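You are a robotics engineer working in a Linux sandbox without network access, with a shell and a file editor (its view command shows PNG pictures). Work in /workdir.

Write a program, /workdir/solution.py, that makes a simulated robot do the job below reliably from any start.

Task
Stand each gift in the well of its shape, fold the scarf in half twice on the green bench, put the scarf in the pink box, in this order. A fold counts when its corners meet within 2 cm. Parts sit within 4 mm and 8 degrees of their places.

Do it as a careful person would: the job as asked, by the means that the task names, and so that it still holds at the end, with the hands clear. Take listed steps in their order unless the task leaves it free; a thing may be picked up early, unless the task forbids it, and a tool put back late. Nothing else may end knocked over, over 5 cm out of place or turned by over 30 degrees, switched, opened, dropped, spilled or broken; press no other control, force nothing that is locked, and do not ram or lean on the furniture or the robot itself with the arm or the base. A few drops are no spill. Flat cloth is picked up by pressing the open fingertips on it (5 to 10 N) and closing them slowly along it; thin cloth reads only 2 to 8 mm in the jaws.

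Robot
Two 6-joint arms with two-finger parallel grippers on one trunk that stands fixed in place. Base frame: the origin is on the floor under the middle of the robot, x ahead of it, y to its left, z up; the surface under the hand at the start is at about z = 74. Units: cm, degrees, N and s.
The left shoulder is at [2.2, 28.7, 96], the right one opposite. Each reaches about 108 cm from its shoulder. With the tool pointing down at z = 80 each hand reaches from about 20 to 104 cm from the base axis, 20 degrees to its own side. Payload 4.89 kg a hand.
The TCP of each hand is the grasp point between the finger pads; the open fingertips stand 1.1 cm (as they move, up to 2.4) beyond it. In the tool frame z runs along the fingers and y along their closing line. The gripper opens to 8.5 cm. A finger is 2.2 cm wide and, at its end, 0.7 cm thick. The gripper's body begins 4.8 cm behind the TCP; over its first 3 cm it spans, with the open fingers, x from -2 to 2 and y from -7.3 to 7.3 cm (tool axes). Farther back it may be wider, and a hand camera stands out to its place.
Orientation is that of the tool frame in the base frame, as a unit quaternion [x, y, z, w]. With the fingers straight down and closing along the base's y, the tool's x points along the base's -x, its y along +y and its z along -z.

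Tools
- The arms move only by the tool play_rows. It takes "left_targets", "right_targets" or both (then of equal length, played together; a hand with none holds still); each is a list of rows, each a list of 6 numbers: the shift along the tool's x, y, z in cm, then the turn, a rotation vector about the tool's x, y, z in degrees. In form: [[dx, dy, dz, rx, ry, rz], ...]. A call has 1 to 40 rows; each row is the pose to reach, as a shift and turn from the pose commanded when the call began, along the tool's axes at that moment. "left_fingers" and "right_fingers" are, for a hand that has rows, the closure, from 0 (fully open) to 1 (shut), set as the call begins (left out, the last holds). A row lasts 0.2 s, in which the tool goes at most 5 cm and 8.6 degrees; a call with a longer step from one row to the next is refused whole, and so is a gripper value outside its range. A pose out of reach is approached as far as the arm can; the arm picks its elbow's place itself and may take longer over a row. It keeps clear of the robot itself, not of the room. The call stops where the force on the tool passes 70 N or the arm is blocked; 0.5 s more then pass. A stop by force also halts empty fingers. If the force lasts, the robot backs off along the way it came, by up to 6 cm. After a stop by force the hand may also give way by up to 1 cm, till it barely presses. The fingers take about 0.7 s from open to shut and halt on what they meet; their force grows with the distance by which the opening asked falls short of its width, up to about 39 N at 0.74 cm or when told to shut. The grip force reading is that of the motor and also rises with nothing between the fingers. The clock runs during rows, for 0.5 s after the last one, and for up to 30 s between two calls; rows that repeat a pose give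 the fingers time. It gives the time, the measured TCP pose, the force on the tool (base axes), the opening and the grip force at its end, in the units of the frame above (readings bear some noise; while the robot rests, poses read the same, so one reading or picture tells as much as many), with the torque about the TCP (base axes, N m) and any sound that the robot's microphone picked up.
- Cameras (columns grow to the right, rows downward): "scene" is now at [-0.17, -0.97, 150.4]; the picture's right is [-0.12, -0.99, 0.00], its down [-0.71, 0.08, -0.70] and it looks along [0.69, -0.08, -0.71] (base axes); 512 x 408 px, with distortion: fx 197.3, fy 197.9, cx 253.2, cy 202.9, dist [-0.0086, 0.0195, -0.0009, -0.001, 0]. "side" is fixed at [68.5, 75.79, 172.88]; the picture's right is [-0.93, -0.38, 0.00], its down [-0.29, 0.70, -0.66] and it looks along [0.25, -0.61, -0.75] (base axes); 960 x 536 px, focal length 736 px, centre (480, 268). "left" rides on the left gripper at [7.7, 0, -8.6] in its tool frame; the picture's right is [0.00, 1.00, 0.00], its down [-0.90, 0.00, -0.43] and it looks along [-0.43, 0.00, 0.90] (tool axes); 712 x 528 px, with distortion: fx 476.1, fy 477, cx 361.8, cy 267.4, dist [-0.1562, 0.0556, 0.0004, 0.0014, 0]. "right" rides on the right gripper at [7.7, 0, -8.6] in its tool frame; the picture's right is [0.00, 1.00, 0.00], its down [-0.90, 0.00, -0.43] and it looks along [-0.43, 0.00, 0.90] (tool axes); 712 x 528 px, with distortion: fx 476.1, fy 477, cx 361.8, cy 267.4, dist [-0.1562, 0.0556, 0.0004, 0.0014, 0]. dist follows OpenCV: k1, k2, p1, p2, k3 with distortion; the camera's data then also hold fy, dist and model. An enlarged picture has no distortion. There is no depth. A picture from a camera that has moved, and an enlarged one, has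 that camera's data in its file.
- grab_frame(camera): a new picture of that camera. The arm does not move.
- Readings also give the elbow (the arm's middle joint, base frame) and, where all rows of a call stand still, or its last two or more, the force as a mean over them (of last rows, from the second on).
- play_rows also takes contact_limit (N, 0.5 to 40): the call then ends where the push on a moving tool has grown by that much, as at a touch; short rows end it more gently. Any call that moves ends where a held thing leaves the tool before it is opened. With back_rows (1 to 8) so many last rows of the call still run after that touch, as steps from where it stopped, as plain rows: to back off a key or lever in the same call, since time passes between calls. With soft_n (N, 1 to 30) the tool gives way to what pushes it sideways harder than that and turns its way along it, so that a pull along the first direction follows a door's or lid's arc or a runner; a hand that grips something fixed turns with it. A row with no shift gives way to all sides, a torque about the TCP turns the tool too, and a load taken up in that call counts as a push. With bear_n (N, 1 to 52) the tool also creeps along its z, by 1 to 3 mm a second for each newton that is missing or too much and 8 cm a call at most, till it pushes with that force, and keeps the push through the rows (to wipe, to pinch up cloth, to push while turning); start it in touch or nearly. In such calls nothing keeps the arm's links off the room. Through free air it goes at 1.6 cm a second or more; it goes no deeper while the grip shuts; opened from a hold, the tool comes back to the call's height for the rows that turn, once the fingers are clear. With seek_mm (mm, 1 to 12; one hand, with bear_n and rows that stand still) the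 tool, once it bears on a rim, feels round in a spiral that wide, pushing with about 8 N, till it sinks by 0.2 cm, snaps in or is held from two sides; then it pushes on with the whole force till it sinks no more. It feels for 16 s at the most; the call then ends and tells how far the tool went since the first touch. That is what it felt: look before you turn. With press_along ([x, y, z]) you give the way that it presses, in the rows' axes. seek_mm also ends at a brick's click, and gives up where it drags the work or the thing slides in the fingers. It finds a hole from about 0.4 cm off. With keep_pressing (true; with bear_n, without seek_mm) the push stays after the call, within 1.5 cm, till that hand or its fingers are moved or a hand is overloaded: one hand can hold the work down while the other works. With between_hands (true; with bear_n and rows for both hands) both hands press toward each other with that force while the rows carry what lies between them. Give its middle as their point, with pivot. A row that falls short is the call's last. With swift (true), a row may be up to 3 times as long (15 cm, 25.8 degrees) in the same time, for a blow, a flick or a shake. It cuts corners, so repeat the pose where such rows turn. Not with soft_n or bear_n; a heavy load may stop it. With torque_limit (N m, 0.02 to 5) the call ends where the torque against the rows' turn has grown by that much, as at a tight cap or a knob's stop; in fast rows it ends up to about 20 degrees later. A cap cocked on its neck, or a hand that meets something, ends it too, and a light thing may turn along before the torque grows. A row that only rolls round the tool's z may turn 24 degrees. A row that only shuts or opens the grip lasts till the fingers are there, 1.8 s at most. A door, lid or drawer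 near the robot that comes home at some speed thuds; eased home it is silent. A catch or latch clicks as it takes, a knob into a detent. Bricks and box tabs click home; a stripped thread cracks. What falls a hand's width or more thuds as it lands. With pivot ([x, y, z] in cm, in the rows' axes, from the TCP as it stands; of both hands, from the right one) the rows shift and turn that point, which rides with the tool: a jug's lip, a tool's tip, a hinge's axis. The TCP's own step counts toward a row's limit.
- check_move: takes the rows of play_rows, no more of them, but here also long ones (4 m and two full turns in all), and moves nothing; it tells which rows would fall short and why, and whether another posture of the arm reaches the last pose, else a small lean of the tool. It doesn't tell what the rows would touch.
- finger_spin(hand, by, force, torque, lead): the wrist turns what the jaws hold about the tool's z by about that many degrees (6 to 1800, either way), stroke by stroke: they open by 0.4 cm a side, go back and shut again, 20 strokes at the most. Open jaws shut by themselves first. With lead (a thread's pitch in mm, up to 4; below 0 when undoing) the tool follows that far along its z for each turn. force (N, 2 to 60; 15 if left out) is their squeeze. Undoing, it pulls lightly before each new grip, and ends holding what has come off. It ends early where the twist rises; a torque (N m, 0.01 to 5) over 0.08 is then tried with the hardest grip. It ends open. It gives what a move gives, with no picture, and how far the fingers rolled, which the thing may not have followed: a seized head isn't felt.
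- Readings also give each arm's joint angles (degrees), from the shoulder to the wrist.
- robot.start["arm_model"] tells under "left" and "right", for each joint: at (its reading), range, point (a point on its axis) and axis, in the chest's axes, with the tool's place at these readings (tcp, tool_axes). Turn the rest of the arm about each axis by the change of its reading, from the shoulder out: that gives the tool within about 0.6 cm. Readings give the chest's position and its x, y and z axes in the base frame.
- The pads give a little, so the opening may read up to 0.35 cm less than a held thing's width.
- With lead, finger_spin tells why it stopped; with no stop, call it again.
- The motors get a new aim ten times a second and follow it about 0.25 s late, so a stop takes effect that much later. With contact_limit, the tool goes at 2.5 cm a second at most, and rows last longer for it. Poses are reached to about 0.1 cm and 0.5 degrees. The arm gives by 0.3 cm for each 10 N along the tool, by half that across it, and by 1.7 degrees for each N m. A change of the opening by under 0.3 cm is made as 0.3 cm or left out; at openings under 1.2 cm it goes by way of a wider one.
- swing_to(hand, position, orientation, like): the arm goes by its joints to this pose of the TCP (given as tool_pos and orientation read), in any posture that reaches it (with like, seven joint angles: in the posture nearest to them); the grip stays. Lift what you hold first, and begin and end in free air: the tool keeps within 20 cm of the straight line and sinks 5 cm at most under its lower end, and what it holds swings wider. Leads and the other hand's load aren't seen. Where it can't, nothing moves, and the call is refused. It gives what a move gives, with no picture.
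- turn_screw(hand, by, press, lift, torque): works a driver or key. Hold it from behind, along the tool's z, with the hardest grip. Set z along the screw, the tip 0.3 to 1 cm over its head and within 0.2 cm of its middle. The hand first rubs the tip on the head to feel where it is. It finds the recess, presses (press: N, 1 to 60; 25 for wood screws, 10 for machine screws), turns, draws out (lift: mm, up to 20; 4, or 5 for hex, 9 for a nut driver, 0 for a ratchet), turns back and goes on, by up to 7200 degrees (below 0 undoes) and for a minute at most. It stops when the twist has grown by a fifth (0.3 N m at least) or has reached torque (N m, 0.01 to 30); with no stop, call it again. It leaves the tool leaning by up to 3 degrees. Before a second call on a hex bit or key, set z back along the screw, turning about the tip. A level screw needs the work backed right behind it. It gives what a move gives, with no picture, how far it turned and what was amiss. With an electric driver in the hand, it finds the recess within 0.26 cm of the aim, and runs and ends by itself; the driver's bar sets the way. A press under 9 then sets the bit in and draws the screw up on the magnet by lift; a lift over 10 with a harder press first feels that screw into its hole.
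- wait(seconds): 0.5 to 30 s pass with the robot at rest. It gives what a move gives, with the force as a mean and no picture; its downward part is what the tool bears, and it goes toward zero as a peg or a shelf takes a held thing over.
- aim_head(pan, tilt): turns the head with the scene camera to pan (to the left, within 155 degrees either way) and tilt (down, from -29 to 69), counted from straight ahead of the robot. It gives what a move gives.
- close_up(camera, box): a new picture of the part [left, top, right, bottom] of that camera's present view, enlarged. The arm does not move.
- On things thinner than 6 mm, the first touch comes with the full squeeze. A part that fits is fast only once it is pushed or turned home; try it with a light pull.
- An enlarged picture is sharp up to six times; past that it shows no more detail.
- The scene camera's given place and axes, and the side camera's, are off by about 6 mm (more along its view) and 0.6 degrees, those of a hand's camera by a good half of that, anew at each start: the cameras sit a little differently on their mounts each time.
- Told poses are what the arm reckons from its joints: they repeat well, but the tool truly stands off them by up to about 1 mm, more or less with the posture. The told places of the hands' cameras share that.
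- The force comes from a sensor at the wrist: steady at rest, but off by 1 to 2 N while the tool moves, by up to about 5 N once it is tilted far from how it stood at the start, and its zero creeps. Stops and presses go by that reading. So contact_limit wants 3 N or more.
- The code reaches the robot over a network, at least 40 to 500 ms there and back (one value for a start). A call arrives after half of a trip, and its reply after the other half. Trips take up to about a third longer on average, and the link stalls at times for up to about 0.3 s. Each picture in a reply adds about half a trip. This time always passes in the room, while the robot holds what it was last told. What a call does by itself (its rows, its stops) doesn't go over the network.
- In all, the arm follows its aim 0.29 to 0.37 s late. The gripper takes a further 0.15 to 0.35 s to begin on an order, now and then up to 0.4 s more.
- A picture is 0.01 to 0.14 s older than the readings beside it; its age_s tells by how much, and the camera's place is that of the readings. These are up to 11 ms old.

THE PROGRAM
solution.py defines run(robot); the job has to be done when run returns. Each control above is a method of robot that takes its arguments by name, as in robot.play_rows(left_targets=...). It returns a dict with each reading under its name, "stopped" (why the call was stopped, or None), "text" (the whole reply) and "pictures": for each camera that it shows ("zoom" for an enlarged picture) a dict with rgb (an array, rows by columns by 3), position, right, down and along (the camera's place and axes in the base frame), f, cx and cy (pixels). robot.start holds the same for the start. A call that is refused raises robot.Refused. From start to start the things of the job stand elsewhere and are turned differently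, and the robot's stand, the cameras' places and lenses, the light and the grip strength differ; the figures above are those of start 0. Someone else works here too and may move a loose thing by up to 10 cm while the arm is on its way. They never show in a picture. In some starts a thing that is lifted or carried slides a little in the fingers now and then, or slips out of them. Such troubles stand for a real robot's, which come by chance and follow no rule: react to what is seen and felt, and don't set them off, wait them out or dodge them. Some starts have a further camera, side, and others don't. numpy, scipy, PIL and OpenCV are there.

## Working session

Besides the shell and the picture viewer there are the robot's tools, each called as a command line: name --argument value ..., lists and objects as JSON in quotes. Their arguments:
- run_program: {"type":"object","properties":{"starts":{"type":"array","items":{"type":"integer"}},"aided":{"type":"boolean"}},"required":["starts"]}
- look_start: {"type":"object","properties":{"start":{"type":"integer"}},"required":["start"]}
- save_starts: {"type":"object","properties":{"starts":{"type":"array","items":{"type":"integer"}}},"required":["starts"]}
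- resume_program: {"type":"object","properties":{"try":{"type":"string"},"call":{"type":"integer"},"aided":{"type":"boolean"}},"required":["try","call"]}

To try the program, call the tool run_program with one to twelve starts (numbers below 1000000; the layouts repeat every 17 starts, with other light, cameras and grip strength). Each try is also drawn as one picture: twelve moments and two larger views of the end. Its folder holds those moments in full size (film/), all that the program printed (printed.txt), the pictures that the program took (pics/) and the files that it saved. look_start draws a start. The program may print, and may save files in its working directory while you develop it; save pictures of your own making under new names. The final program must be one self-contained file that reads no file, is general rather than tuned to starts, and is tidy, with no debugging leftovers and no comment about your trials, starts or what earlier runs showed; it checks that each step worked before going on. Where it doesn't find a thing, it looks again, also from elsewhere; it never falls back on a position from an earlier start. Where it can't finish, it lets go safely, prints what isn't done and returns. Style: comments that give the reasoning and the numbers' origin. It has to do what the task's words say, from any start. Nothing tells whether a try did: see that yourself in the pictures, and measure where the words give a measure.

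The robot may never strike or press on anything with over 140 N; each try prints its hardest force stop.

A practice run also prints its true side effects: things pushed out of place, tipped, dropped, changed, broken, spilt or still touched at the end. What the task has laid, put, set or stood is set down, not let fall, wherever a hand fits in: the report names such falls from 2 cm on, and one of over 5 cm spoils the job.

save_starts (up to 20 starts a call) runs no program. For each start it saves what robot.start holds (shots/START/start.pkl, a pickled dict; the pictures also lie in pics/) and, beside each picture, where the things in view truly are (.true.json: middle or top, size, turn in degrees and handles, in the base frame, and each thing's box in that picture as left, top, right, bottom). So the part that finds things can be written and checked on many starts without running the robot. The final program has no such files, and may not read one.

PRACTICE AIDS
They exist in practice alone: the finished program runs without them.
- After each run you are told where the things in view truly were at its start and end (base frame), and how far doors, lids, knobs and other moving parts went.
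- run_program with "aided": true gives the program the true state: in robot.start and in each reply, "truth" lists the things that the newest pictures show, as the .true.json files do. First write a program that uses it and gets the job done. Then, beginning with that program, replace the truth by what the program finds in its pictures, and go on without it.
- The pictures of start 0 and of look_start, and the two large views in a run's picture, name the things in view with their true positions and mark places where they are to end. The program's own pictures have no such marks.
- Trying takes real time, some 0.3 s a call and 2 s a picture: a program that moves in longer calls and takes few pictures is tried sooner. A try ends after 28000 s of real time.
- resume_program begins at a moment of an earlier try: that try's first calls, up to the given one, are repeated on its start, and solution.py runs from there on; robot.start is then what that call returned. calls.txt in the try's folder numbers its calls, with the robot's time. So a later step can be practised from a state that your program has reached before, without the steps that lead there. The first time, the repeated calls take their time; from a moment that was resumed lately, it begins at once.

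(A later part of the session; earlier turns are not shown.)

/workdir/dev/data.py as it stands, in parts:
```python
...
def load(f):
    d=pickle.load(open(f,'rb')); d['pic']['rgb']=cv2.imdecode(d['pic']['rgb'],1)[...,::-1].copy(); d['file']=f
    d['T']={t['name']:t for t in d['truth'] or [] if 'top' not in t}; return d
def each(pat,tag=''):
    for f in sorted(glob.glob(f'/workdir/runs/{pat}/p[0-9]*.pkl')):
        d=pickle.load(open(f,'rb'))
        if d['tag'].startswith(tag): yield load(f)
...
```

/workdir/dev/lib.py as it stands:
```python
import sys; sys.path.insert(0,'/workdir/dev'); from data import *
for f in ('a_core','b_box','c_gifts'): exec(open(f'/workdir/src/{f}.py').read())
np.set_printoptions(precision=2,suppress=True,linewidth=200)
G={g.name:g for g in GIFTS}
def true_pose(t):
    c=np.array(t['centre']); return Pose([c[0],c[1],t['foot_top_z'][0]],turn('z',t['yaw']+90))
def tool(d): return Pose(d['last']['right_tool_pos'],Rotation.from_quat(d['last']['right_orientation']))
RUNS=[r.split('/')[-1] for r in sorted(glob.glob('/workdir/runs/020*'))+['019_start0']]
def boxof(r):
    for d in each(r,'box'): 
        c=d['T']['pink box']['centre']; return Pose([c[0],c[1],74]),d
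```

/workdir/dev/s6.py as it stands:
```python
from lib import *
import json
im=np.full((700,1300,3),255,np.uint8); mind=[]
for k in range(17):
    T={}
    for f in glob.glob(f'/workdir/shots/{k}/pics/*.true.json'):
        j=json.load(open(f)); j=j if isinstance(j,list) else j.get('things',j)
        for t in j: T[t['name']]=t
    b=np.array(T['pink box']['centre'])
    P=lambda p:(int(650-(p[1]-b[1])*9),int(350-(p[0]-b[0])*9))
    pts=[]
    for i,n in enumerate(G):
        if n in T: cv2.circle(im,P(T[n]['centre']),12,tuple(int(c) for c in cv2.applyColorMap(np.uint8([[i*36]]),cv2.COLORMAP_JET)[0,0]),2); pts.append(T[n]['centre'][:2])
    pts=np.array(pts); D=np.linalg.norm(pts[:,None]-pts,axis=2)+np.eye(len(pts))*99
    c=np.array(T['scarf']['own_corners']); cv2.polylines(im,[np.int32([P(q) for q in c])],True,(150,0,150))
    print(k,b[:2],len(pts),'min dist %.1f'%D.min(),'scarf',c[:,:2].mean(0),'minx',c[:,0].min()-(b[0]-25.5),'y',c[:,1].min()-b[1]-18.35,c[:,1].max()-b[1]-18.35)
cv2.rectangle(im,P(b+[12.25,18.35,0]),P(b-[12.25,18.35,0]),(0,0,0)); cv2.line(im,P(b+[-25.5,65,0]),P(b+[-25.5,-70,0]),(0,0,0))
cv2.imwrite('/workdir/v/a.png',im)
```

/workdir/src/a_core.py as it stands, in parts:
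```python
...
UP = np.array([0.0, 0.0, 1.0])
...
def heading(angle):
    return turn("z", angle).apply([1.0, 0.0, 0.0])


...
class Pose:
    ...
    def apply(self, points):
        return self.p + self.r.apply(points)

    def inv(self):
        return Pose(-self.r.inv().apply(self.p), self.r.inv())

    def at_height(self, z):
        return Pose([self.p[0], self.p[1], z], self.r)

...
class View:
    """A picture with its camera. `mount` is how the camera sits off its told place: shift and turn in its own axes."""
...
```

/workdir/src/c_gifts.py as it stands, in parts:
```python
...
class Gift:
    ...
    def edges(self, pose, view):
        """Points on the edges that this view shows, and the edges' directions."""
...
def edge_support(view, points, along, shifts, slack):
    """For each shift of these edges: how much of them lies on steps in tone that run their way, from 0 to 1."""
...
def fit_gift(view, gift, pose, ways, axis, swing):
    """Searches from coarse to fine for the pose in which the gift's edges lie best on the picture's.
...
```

View /workdir/v/a.png

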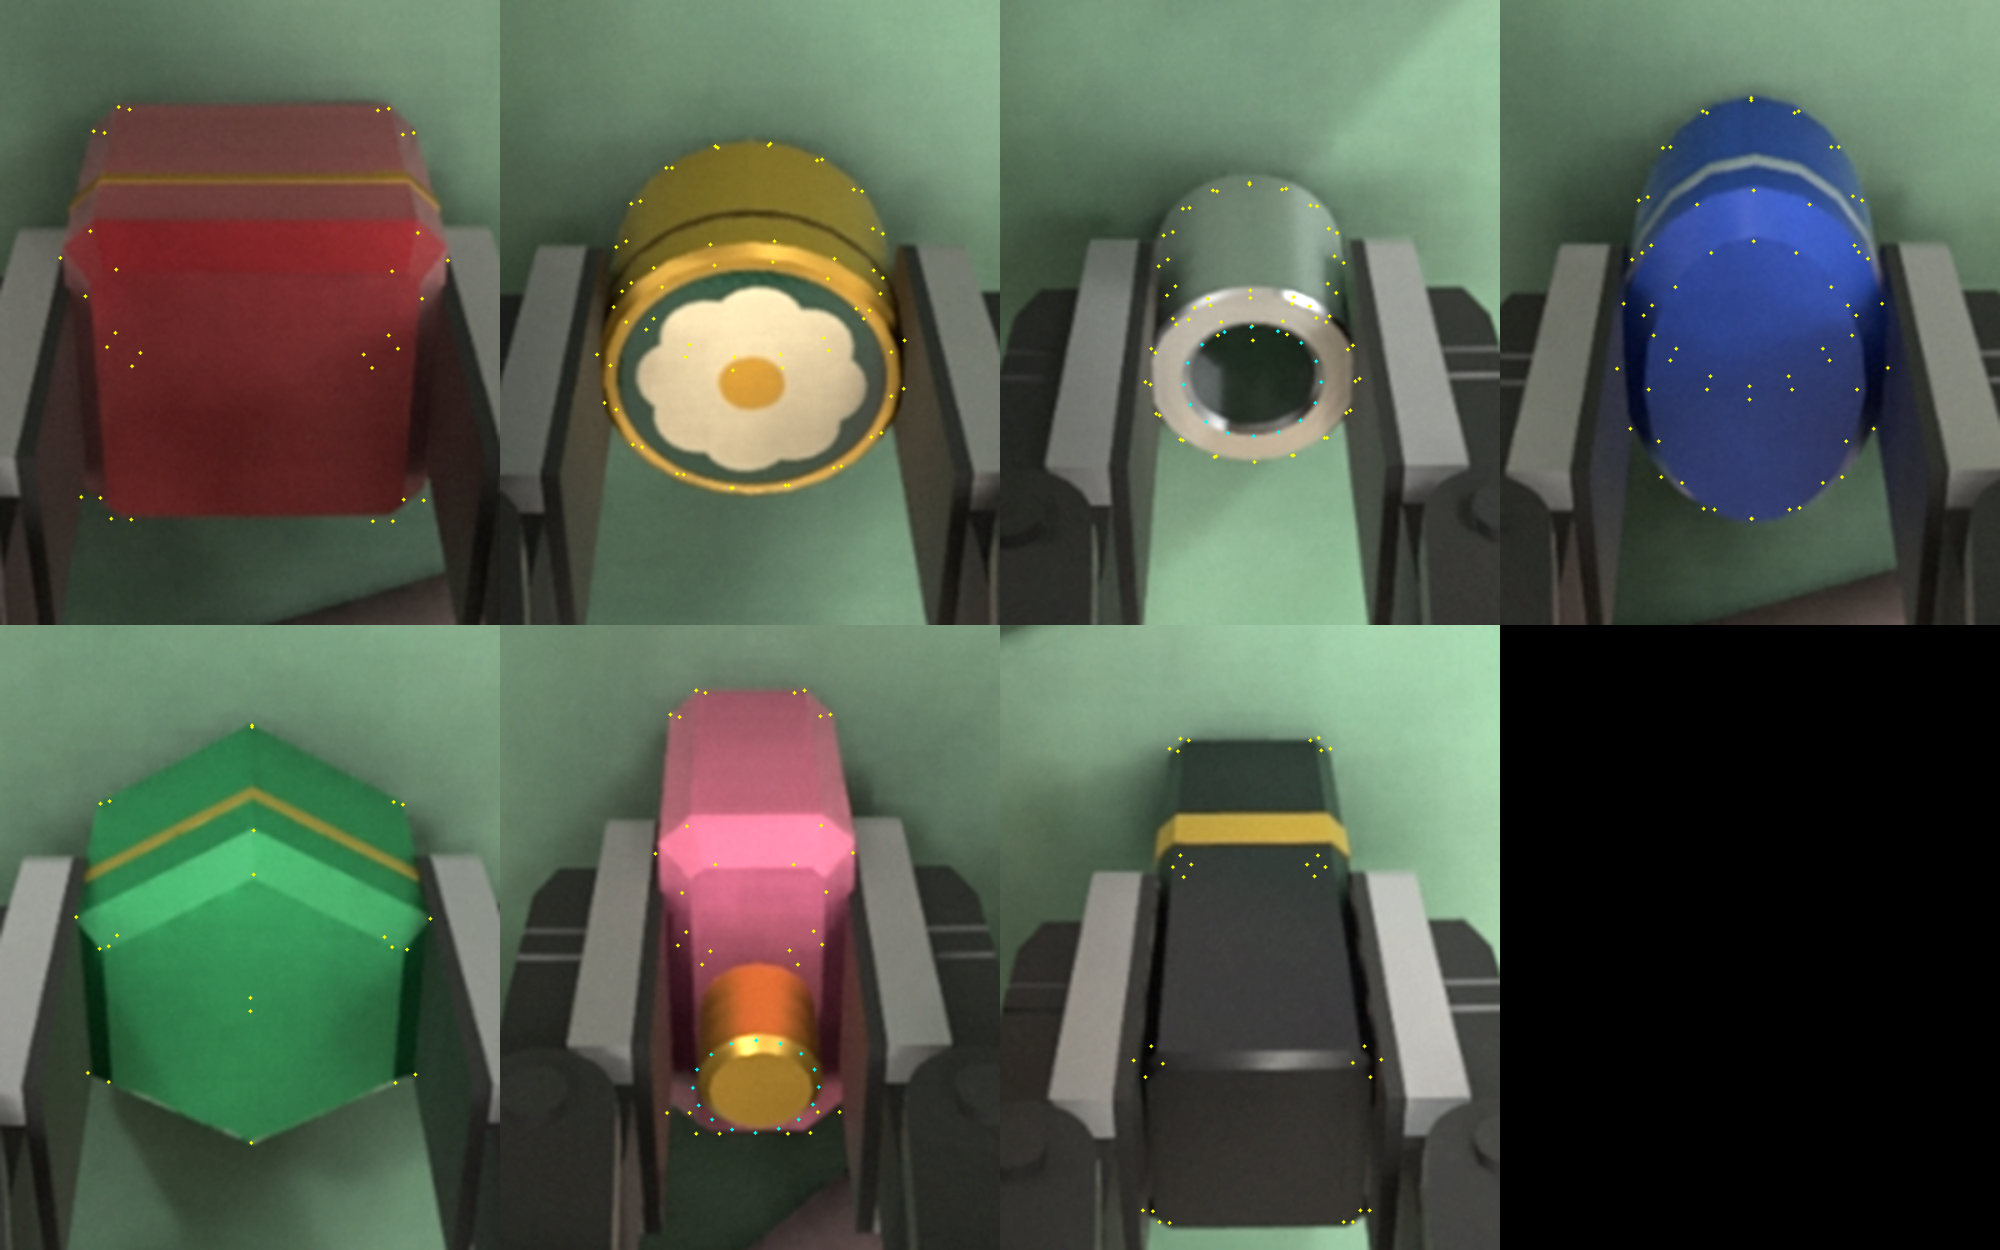

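```bash
cd /workdir/dev && sed -i "s/for t in j: T\[t\['name'\]\]=t/for t in j:\n            if 'centre' in t: T[t['name']]=t/" s6.py && python3 s6.py
```

```text
0 [ 84.  -18.5] 7 min dist 5.7 scarf [84.3  24.02] minx 7.299999999999997 y 6.049999999999997 42.449999999999996
1 [ 84.  -18.5] 7 min dist 5.7 scarf [77.98 26.55] minx -0.7999999999999972 y 6.75 46.85
2 [ 84.  -38.5] 7 min dist 6.2 scarf [81.98  6.28] minx 3.200000000000003 y 6.449999999999999 46.550000000000004Traceback (most recent call last):
  File "/workdir/dev/s6.py", line 10, in <module>
    b=np.array(T['pink box']['centre'])
               ~^^^^^^^^^^^^
KeyError: 'pink box'
```

View /workdir/v/a.png

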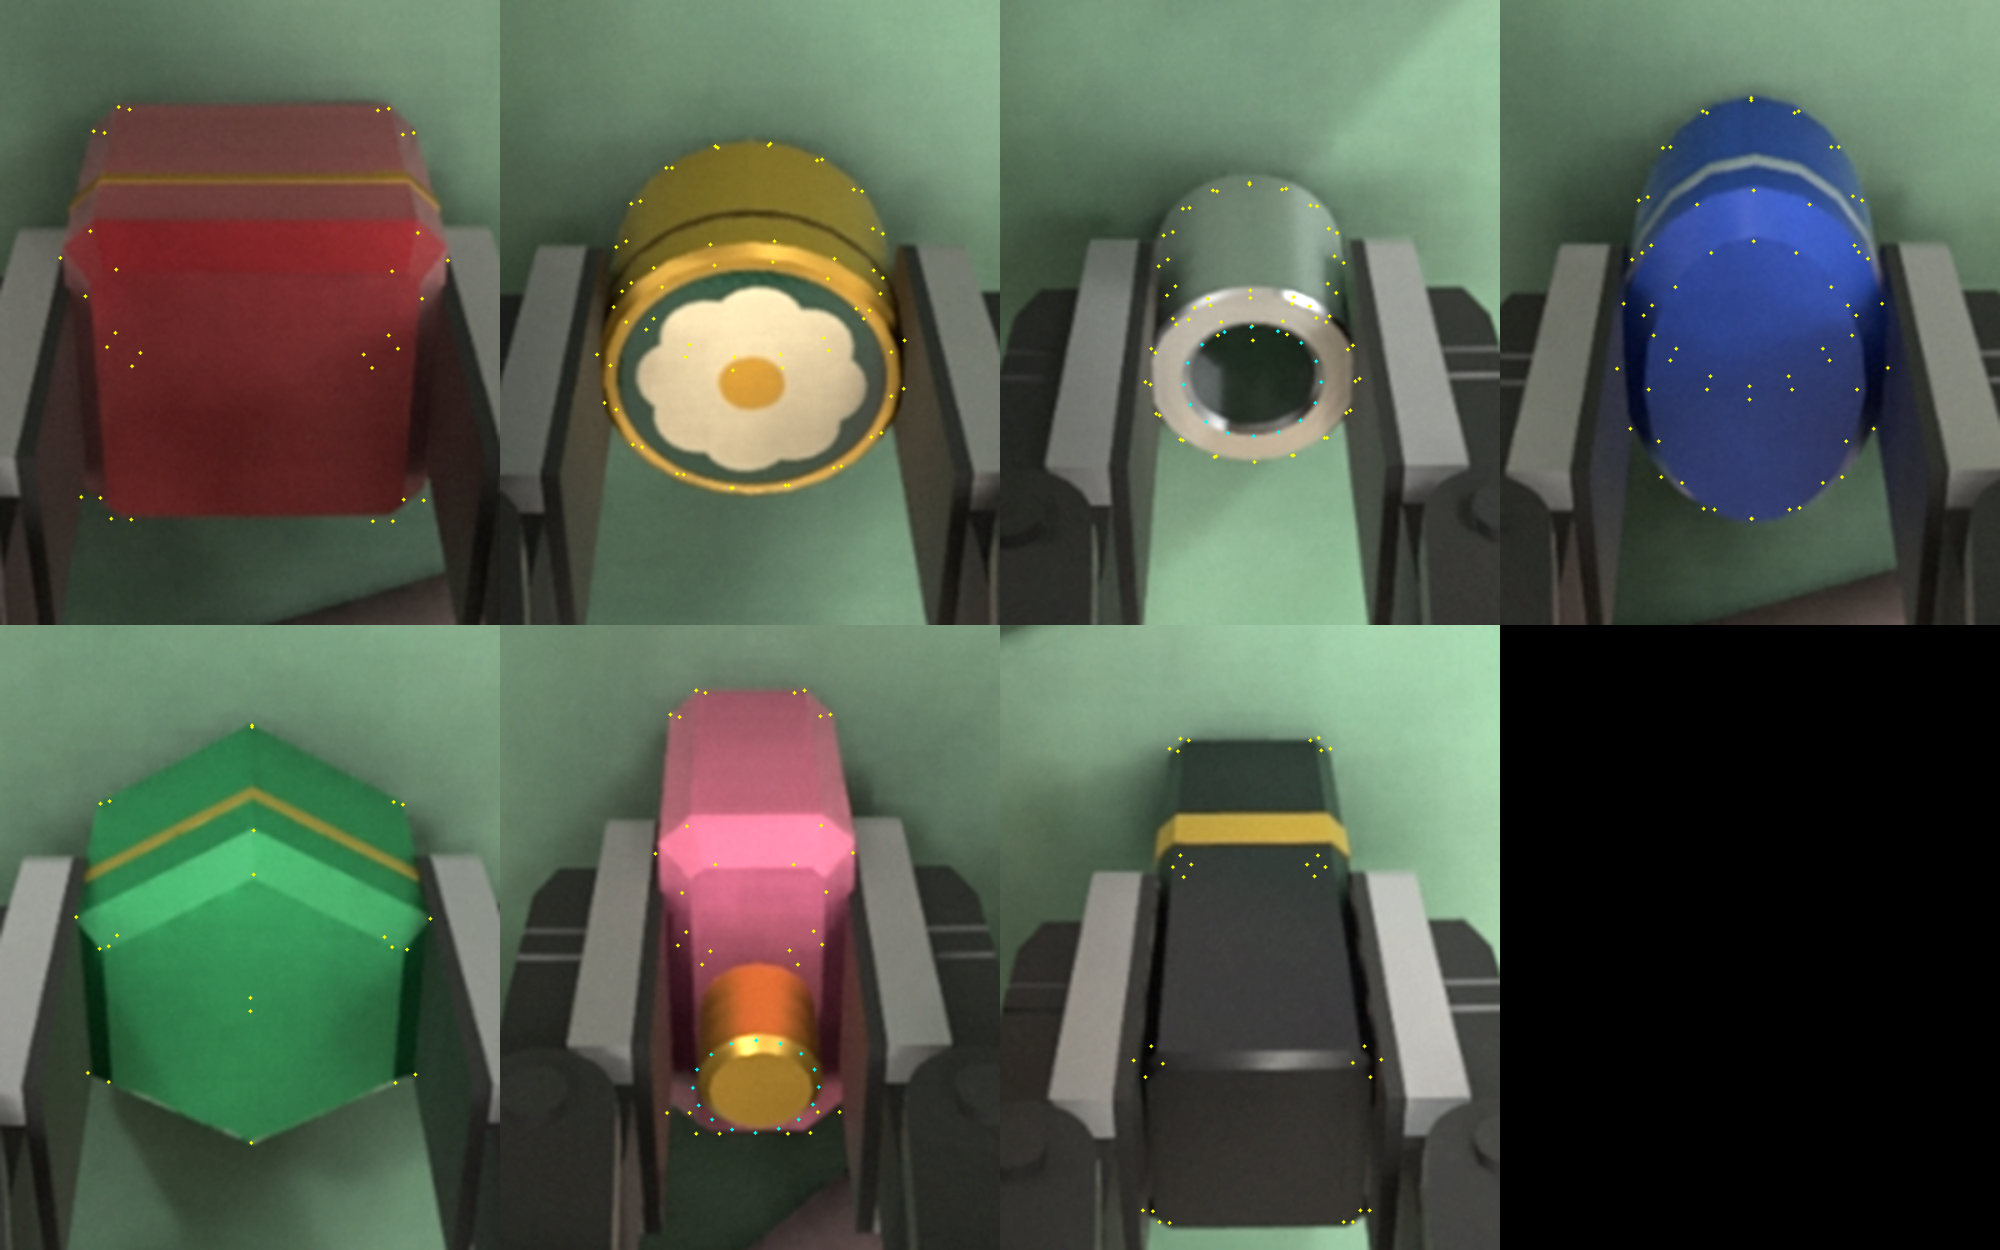

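```bash
cd /workdir/dev && python3 - <<'E'
import json,glob
for k in (2,3):
  for f in glob.glob(f'/workdir/shots/{k}/pics/*scene*.true.json'):
    j=json.load(open(f)); j=j if isinstance(j,list) else j.get('things',j)
    for t in j:
        if 'box' in t['name'] and 'pink' in t['name']: print(k,t)
E
sed -i "s/if 'centre' in t: T\[t\['name'\]\]=t/T[t['name']]=t; t.setdefault('centre',t.get('top'))/" s6.py && python3 s6.py
```

```text
2 {'name': 'pink box', 'top': [84.0, -32.5, 74.4], 'size': [24.0, 23.8], 'yaw': -90.0}
2 {'name': 'pink box', 'centre': [84.0, -38.5, 75.5], 'size': [36.7, 24.5, 3.0], 'yaw': -90.0, 'tilt': 0, 'foot_top_z': [74.0, 77.0], 'box': [216, 173, 300, 223]}
3 {'name': 'pink box', 'top': [89.0, -27.5, 74.4], 'size': [24.0, 23.8], 'yaw': -90.0}
0 [ 84.  -18.5] 7 min dist 5.7 scarf [84.3  24.02] minx 7.299999999999997 y 6.049999999999997 42.449999999999996
1 [ 84.  -18.5] 7 min dist 5.7 scarf [77.98 26.55] minx -0.7999999999999972 y 6.75 46.85
2 [ 84.  -38.5] 7 min dist 6.2 scarf [81.98  6.28] minx 3.200000000000003 y 6.449999999999999 46.550000000000004
3 [ 89.  -27.5] 7 min dist 6.6 scarf [91.48 10.82] minx 8.200000000000003 y 0.5499999999999972 39.55
4 [ 84.  -28.5] 7 min dist 6.8 scarf [84.4  13.27] minx 6.599999999999994 y 4.449999999999999 42.55
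5 [ 84.  -18.5] 7 min dist 7.2 scarf [77.8  24.23] minx -0.7000000000000028 y 4.649999999999999 44.25
6 [ 89.  -23.5] 7 min dist 5.0 scarf [90.9  19.02] minx 8.799999999999997 y 5.949999999999999 42.55
7 [ 84.  -23.5] 7 min dist 5.8 scarf [85.07 19.88] minx 8.0 y 6.75 43.449999999999996
8 [ 84.  -32.5] 7 min dist 5.8 scarf [84.9   6.65] minx 5.700000000000003 y 0.4499999999999993 41.35
9 [ 84.  -28.5] 7 min dist 5.3 scarf [85.7  11.72] minx 7.0 y 2.049999999999997 41.85
10 [ 84.  -23.5] 7 min dist 6.3 scarf [85.38 20.35] minx 6.700000000000003 y 5.649999999999999 45.55
11 [ 84.  -18.5] 7 min dist 5.8 scarf [80.5  26.02] minx 2.5 y 6.949999999999999 45.55
12 [ 84.  -18.5] 7 min dist 6.7 scarf [88.88 22.73] minx 11.200000000000003 y 4.049999999999997 41.85
13 [ 84.  -33.5] 7 min dist 7.0 scarf [86.47  9.65] minx 8.5 y 5.649999999999999 44.15
14 [ 84.  -27.5] 7 min dist 7.1 scarf [87.88  9.25] minx 10.599999999999994 y -0.15000000000000213 36.75
15 [ 84.  -32.5] 7 min dist 5.9 scarf [81.28  4.65] minx 1.1000000000000014 y -2.650000000000002 40.35
16 [ 84.  -38.5] 7 min dist 6.7 scarf [81.1  4.4] minx 4.299999999999997 y 6.449999999999999 42.25
```

View /workdir/v/a.png

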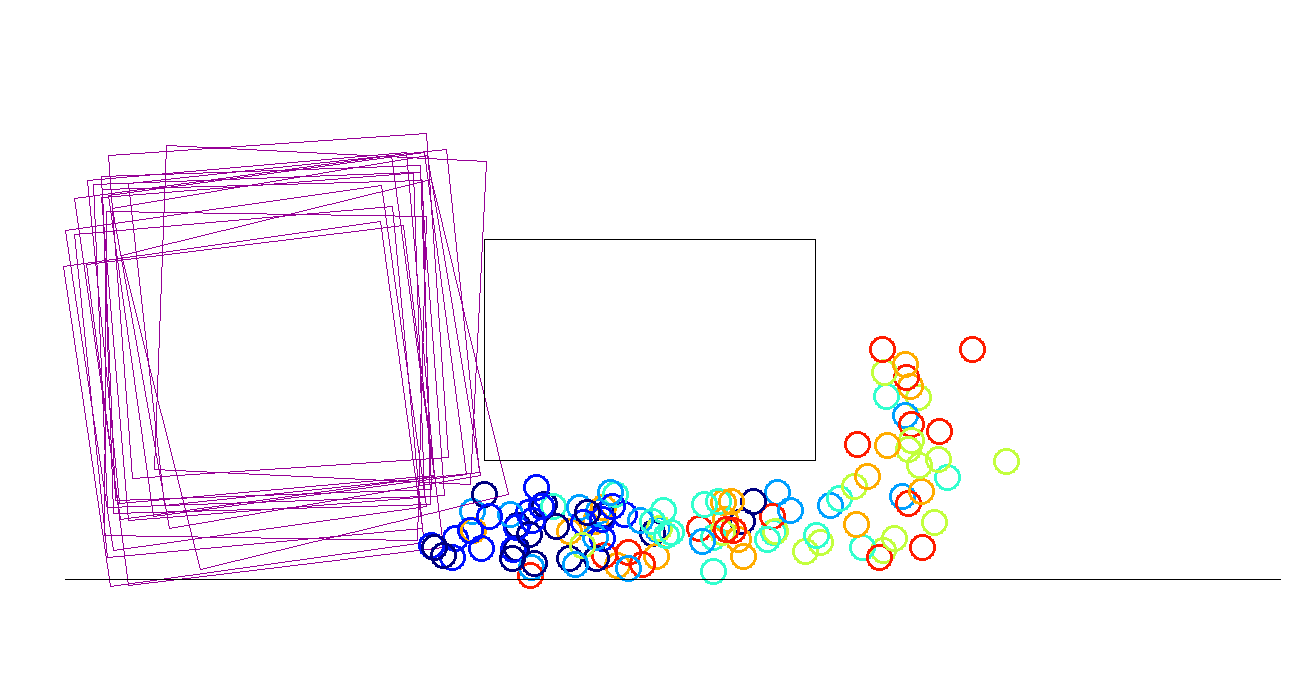

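```bash
cd /workdir/dev && cat > s7.py <<'E'
from lib import *
for name,g in G.items():
  for r in RUNS:
    gr=next(each(r,'gripped '+name)); v=View(gr['pic'],gr['mount']); T=tool(gr); p=true_pose(gr['T'][name]).at_height(gr['bench'])
    q,s=fit_gift(v,g,p,[[.5,0,0],[0,.5,0]],UP,10 if g.period else 0); held=T.inv()*q
    ov=next(each(r,'over '+name)); v=View(ov['pic'],ov['mount']); T2=tool(ov); e=T2*held
    tr=T2.r.apply(T2.inv().apply(ov['T'][name]['centre'])-T.inv().apply(gr['T'][name]['centre']))
    fw=heading(T2.yaw); ax=T2.r.apply([0,1,0])
    s0=edge_support(v,*g.edges(e,v),np.zeros((1,3)),0)[0]
    a,s1=fit_gift(v,g,e+-.6*UP,[.9*UP],ax,0)
    b,s2=fit_gift(v,g,e+-.6*UP,[.9*UP,.5*fw],ax,0)
    c,s3=fit_gift(v,g,e+-.6*UP,[.9*UP,.5*fw],ax,20)
    f=lambda x:'%5.2f %5.2f'%((x.p-e.p)@fw,(x.p-e.p)[2])
    pl=next(each(r,'placed '+name)); v=View(pl['pic'],pl['mount']); tp=true_pose(pl['T'][name]); w,s4=fit_gift(v,g,tp.at_height(pl['bench']+1.2),[[1,0,0],[0,1,0]],UP,10 if g.period else 0)
    print(name[:6],r[9:].ljust(4),'true %5.2f %5.2f tilt %2d | %.2f %.2f |'%(tr@fw,tr[2],ov['T'][name]['tilt'],s,s0),f(a),'%.2f |'%s1,f(b),'%.2f |'%s2,f(c),'%.2f %2d'%(s3,c.tilt),'| placed %.2f %.2f'%(np.linalg.norm((w.p-tp.p)[:2]),s4))
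E
python3 s7.py
```

```text
ring b 109  true -0.02  0.04 tilt  0 | 0.55 0.53 |  0.00 -0.03 0.54 | -0.06 -0.12 0.55 | -0.13 -0.10 0.59  1 | placed 0.02 0.51
ring b 1201 true -0.04 -0.01 tilt  0 | 0.45 0.50 |  0.00  0.00 0.50 | -0.10 -0.13 0.55 | -0.17 -0.17 0.58  1 | placed 0.33 0.48
ring b 20   true -0.00 -0.00 tilt  1 | 0.43 0.37 |  0.00  0.05 0.39 | -0.19 -0.13 0.46 | -0.57 -0.15 0.55 14 | placed 0.34 0.51
ring b 38   true  0.03 -0.02 tilt  1 | 0.52 0.53 |  0.00 -0.02 0.53 | -0.06 -0.08 0.53 | -0.08 -0.07 0.56  1 | placed 0.30 0.54
ring b 6    true -0.09 -0.05 tilt  1 | 0.43 0.37 |  0.00  0.02 0.37 | -0.06 -0.07 0.37 | -0.49  0.04 0.49 17 | placed 0.64 0.48
ring b 8    true -0.03  0.01 tilt  0 | 0.48 0.38 |  0.00  0.12 0.48 | -0.11 -0.05 0.57 | -0.14 -0.05 0.60  1 | placed 0.12 0.52
ring b 0    true -0.02  0.05 tilt  1 | 0.52 0.55 |  0.00 -0.03 0.56 | -0.06 -0.13 0.58 | -0.11 -0.12 0.59  1 | placed 0.09 0.52
pill b 109  true  0.00  0.07 tilt  1 | 0.58 0.46 | -0.00 -0.03 0.48 | -0.17 -0.25 0.49 | -0.12 -0.50 0.53  9 | placed 0.13 0.52
pill b 1201 true  0.06 -0.08 tilt  0 | 0.52 0.42 |  0.00 -0.08 0.45 | -0.31 -0.60 0.41 | -0.13 -0.79 0.49 12 | placed 0.17 0.47
pill b 20   true -0.05  0.06 tilt  1 | 0.58 0.47 |  0.00  0.02 0.47 | -0.03 -0.03 0.48 |  0.13 -0.00 0.54  8 | placed 0.07 0.51
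pill b 38   true -0.03 -0.00 tilt  1 | 0.58 0.44 |  0.00  0.08 0.49 | -0.31 -0.40 0.46 | -0.15 -0.60 0.54 10 | placed 0.04 0.55
pill b 6    true -0.01  0.00 tilt  1 | 0.58 0.44 |  0.00 -0.05 0.46 | -0.31 -0.53 0.42 |  0.11 -0.00 0.57  8 | placed 0.36 0.48
pill b 8    true  0.04  0.01 tilt  1 | 0.55 0.39 |  0.00 -0.07 0.45 |  0.16  0.22 0.47 | -0.16 -0.74 0.48 11 | placed 0.18 0.50
pill b 0    true  0.03  0.00 tilt  1 | 0.56 0.48 |  0.00 -0.02 0.48 | -0.25 -0.40 0.43 | -0.01  0.09 0.56  7 | placed 0.08 0.56
scarf  109  true -0.01 -0.03 tilt  0 | 0.56 0.33 |  0.00 -0.07 0.37 |  0.30  0.38 0.40 |  0.30  0.24 0.43  5 | placed 0.14 0.49
scarf  1201 true -0.03  0.00 tilt  1 | 0.56 0.23 |  0.00  0.20 0.36 |  0.42 -1.37 0.34 | -0.14 -0.30 0.37 12 | placed 0.08 0.49
scarf  20   true  0.01 -0.06 tilt  0 | 0.53 0.37 |  0.00  0.03 0.37 |  0.08  0.13 0.40 |  0.04 -0.18 0.35 10 | placed 0.15 0.51
scarf  38   true  0.03  0.03 tilt  1 | 0.48 0.37 |  0.00  0.03 0.40 | -0.06 -0.05 0.38 |  0.01 -0.05 0.39  3 | placed 0.05 0.51
scarf  6    true -0.04  0.05 tilt  1 | 0.52 0.32 |  0.00 -0.03 0.35 |  0.00 -0.03 0.35 |  0.11  0.02 0.43  3 | placed 0.12 0.51
scarf  8    true  0.07 -0.03 tilt  0 | 0.52 0.36 |  0.00 -0.08 0.41 |  0.43 -1.48 0.38 |  0.19  0.09 0.47  4 | placed 0.08 0.45
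scarf  0    true  0.01 -0.00 tilt  0 | 0.52 0.31 |  0.00  0.08 0.36 |  0.05  0.27 0.39 | -0.28 -0.59 0.38  5 | placed 0.07 0.45
locket 109  true  0.09  0.05 tilt  0 | 0.53 0.44 |  0.00  0.05 0.45 |  0.02  0.07 0.45 | -0.12 -0.04 0.49  5 | placed 0.08 0.59
locket 1201 true -0.03 -0.00 tilt  0 | 0.53 0.30 |  0.00  0.02 0.30 | -0.17 -0.17 0.32 | -0.15  0.42 0.40 24 | placed 0.13 0.57
locket 20   true  0.08 -0.04 tilt  0 | 0.58 0.49 |  0.00  0.05 0.51 | -0.06 -0.03 0.54 | -0.10  0.09 0.55  6 | placed 0.18 0.61
locket 38   true -0.02 -0.00 tilt  0 | 0.55 0.46 |  0.00  0.05 0.52 | -0.03  0.03 0.52 | -0.15  0.03 0.56  7 | placed 0.13 0.63
locket 6    true  0.03  0.05 tilt  1 | 0.52 0.44 |  0.00  0.08 0.52 |  0.06  0.17 0.51 | -0.17  0.07 0.52 10 | placed 0.14 0.64
locket 8    true  0.03 -0.03 tilt  1 | 0.57 0.35 |  0.00  0.13 0.45 | -0.14 -0.03 0.52 | -0.15  0.02 0.55  5 | placed 0.06 0.58
locket 0    true -0.02  0.09 tilt  1 | 0.51 0.54 |  0.00 -0.03 0.55 |  0.01 -0.02 0.55 | -0.07  0.01 0.57  5 | placed 0.05 0.55
brooch 109  true  0.09 -0.01 tilt  0 | 0.69 0.39 |  0.00  0.05 0.42 |  0.06  0.12 0.44 | -0.09  0.10 0.51  7 | placed 0.14 0.63
brooch 1201 true  0.10 -0.07 tilt  0 | 0.55 0.47 |  0.00  0.03 0.47 |  0.01  0.03 0.48 | -0.09  0.07 0.54  9 | placed 0.06 0.54
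brooch 20   true  0.04 -0.09 tilt  1 | 0.66 0.32 |  0.00  0.13 0.41 | -0.24 -0.22 0.49 |  0.02 -0.15 0.53 12 | placed 0.07 0.58
brooch 38   true  0.00 -0.08 tilt  0 | 0.64 0.52 |  0.00 -0.02 0.52 | -0.06 -0.10 0.53 | -0.16 -0.04 0.56  7 | placed 0.10 0.68
brooch 6    true  0.12 -0.37 tilt  1 | 0.66 0.15 |  0.00 -0.30 0.58 | -0.07 -0.38 0.61 | -0.07 -0.38 0.61  0 | placed 0.13 0.69
brooch 8    true -0.03 -0.02 tilt  0 | 0.60 0.40 |  0.00  0.10 0.46 | -0.06  0.02 0.48 |  0.03 -0.17 0.50 12 | placed 0.08 0.57
brooch 0    true -0.09 -0.04 tilt  0 | 0.67 0.50 |  0.00  0.02 0.50 | -0.06 -0.08 0.51 | -0.07 -0.42 0.50 12 | placed 0.07 0.66
scent  109  true  0.05 -0.06 tilt  0 | 0.54 0.26 |  0.00 -0.10 0.27 | -0.51 -0.98 0.33 | -0.21 -0.66 0.32  9 | placed 0.17 0.55
scent  1201 true -0.01 -0.99 tilt  0 | 0.50 0.28 |  0.00 -0.92 0.44 | -0.22 -1.18 0.41 | -0.16 -1.16 0.43  3 | placed 0.09 0.47
scent  20   true -0.05 -0.00 tilt  0 | 0.51 0.24 |  0.00  0.08 0.29 |  0.23  0.33 0.34 |  0.23  0.33 0.34  0 | placed 0.24 0.53
scent  38   true  0.01 -0.01 tilt  1 | 0.54 0.41 |  0.00  0.05 0.43 | -0.31 -0.28 0.45 | -0.37 -0.28 0.49  2 | placed 0.09 0.52
scent  6    true  0.17 -0.58 tilt  1 | 0.51 0.19 |  0.00 -0.48 0.28 | -0.25 -0.72 0.27 | -0.24 -0.60 0.30  2 | placed 0.08 0.50
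scent  8    true -0.06 -0.07 tilt  0 | 0.52 0.20 |  0.00  0.15 0.26 | -0.42 -0.63 0.30 | -0.32 -0.48 0.35  4 | placed 0.10 0.49
scent  0    true -0.08 -0.03 tilt  0 | 0.49 0.49 |  0.00  0.12 0.50 |  0.06  0.18 0.50 |  0.06  0.18 0.50  0 | placed 0.06 0.51
lipsti 109  true  0.07 -0.01 tilt  0 | 0.61 0.53 |  0.00 -0.05 0.57 |  0.22  0.22 0.56 |  0.22  0.22 0.56  0 | placed 0.07 0.56
lipsti 1201 true -0.00 -0.15 tilt  0 | 0.58 0.38 |  0.00 -0.12 0.54 | -0.03 -0.15 0.56 | -0.03 -0.15 0.56  0 | placed 0.07 0.55
lipsti 20   true  0.00 -0.01 tilt  0 | 0.58 0.57 |  0.00 -0.02 0.58 |  0.01 -0.02 0.59 |  0.01 -0.02 0.59  0 | placed 0.22 0.56
lipsti 38   true -0.02  0.02 tilt  0 | 0.59 0.50 |  0.00 -0.07 0.53 | -0.07 -0.15 0.55 | -0.07 -0.15 0.55  0 | placed 0.08 0.56
lipsti 6    true -0.01  0.01 tilt  0 | 0.52 0.52 |  0.00  0.02 0.52 | -0.01  0.02 0.52 | -0.01  0.02 0.52  0 | placed 0.17 0.57
lipsti 8    true  0.09  0.05 tilt  1 | 0.51 0.51 |  0.00 -0.05 0.53 |  0.14  0.30 0.47 |  0.28  0.46 0.54  5 | placed 0.08 0.54
lipsti 0    true  0.02  0.00 tilt  1 | 0.54 0.46 |  0.00  0.32 0.49 |  0.06  0.15 0.49 | -0.03  0.17 0.50  1 | placed 0.02 0.56
```

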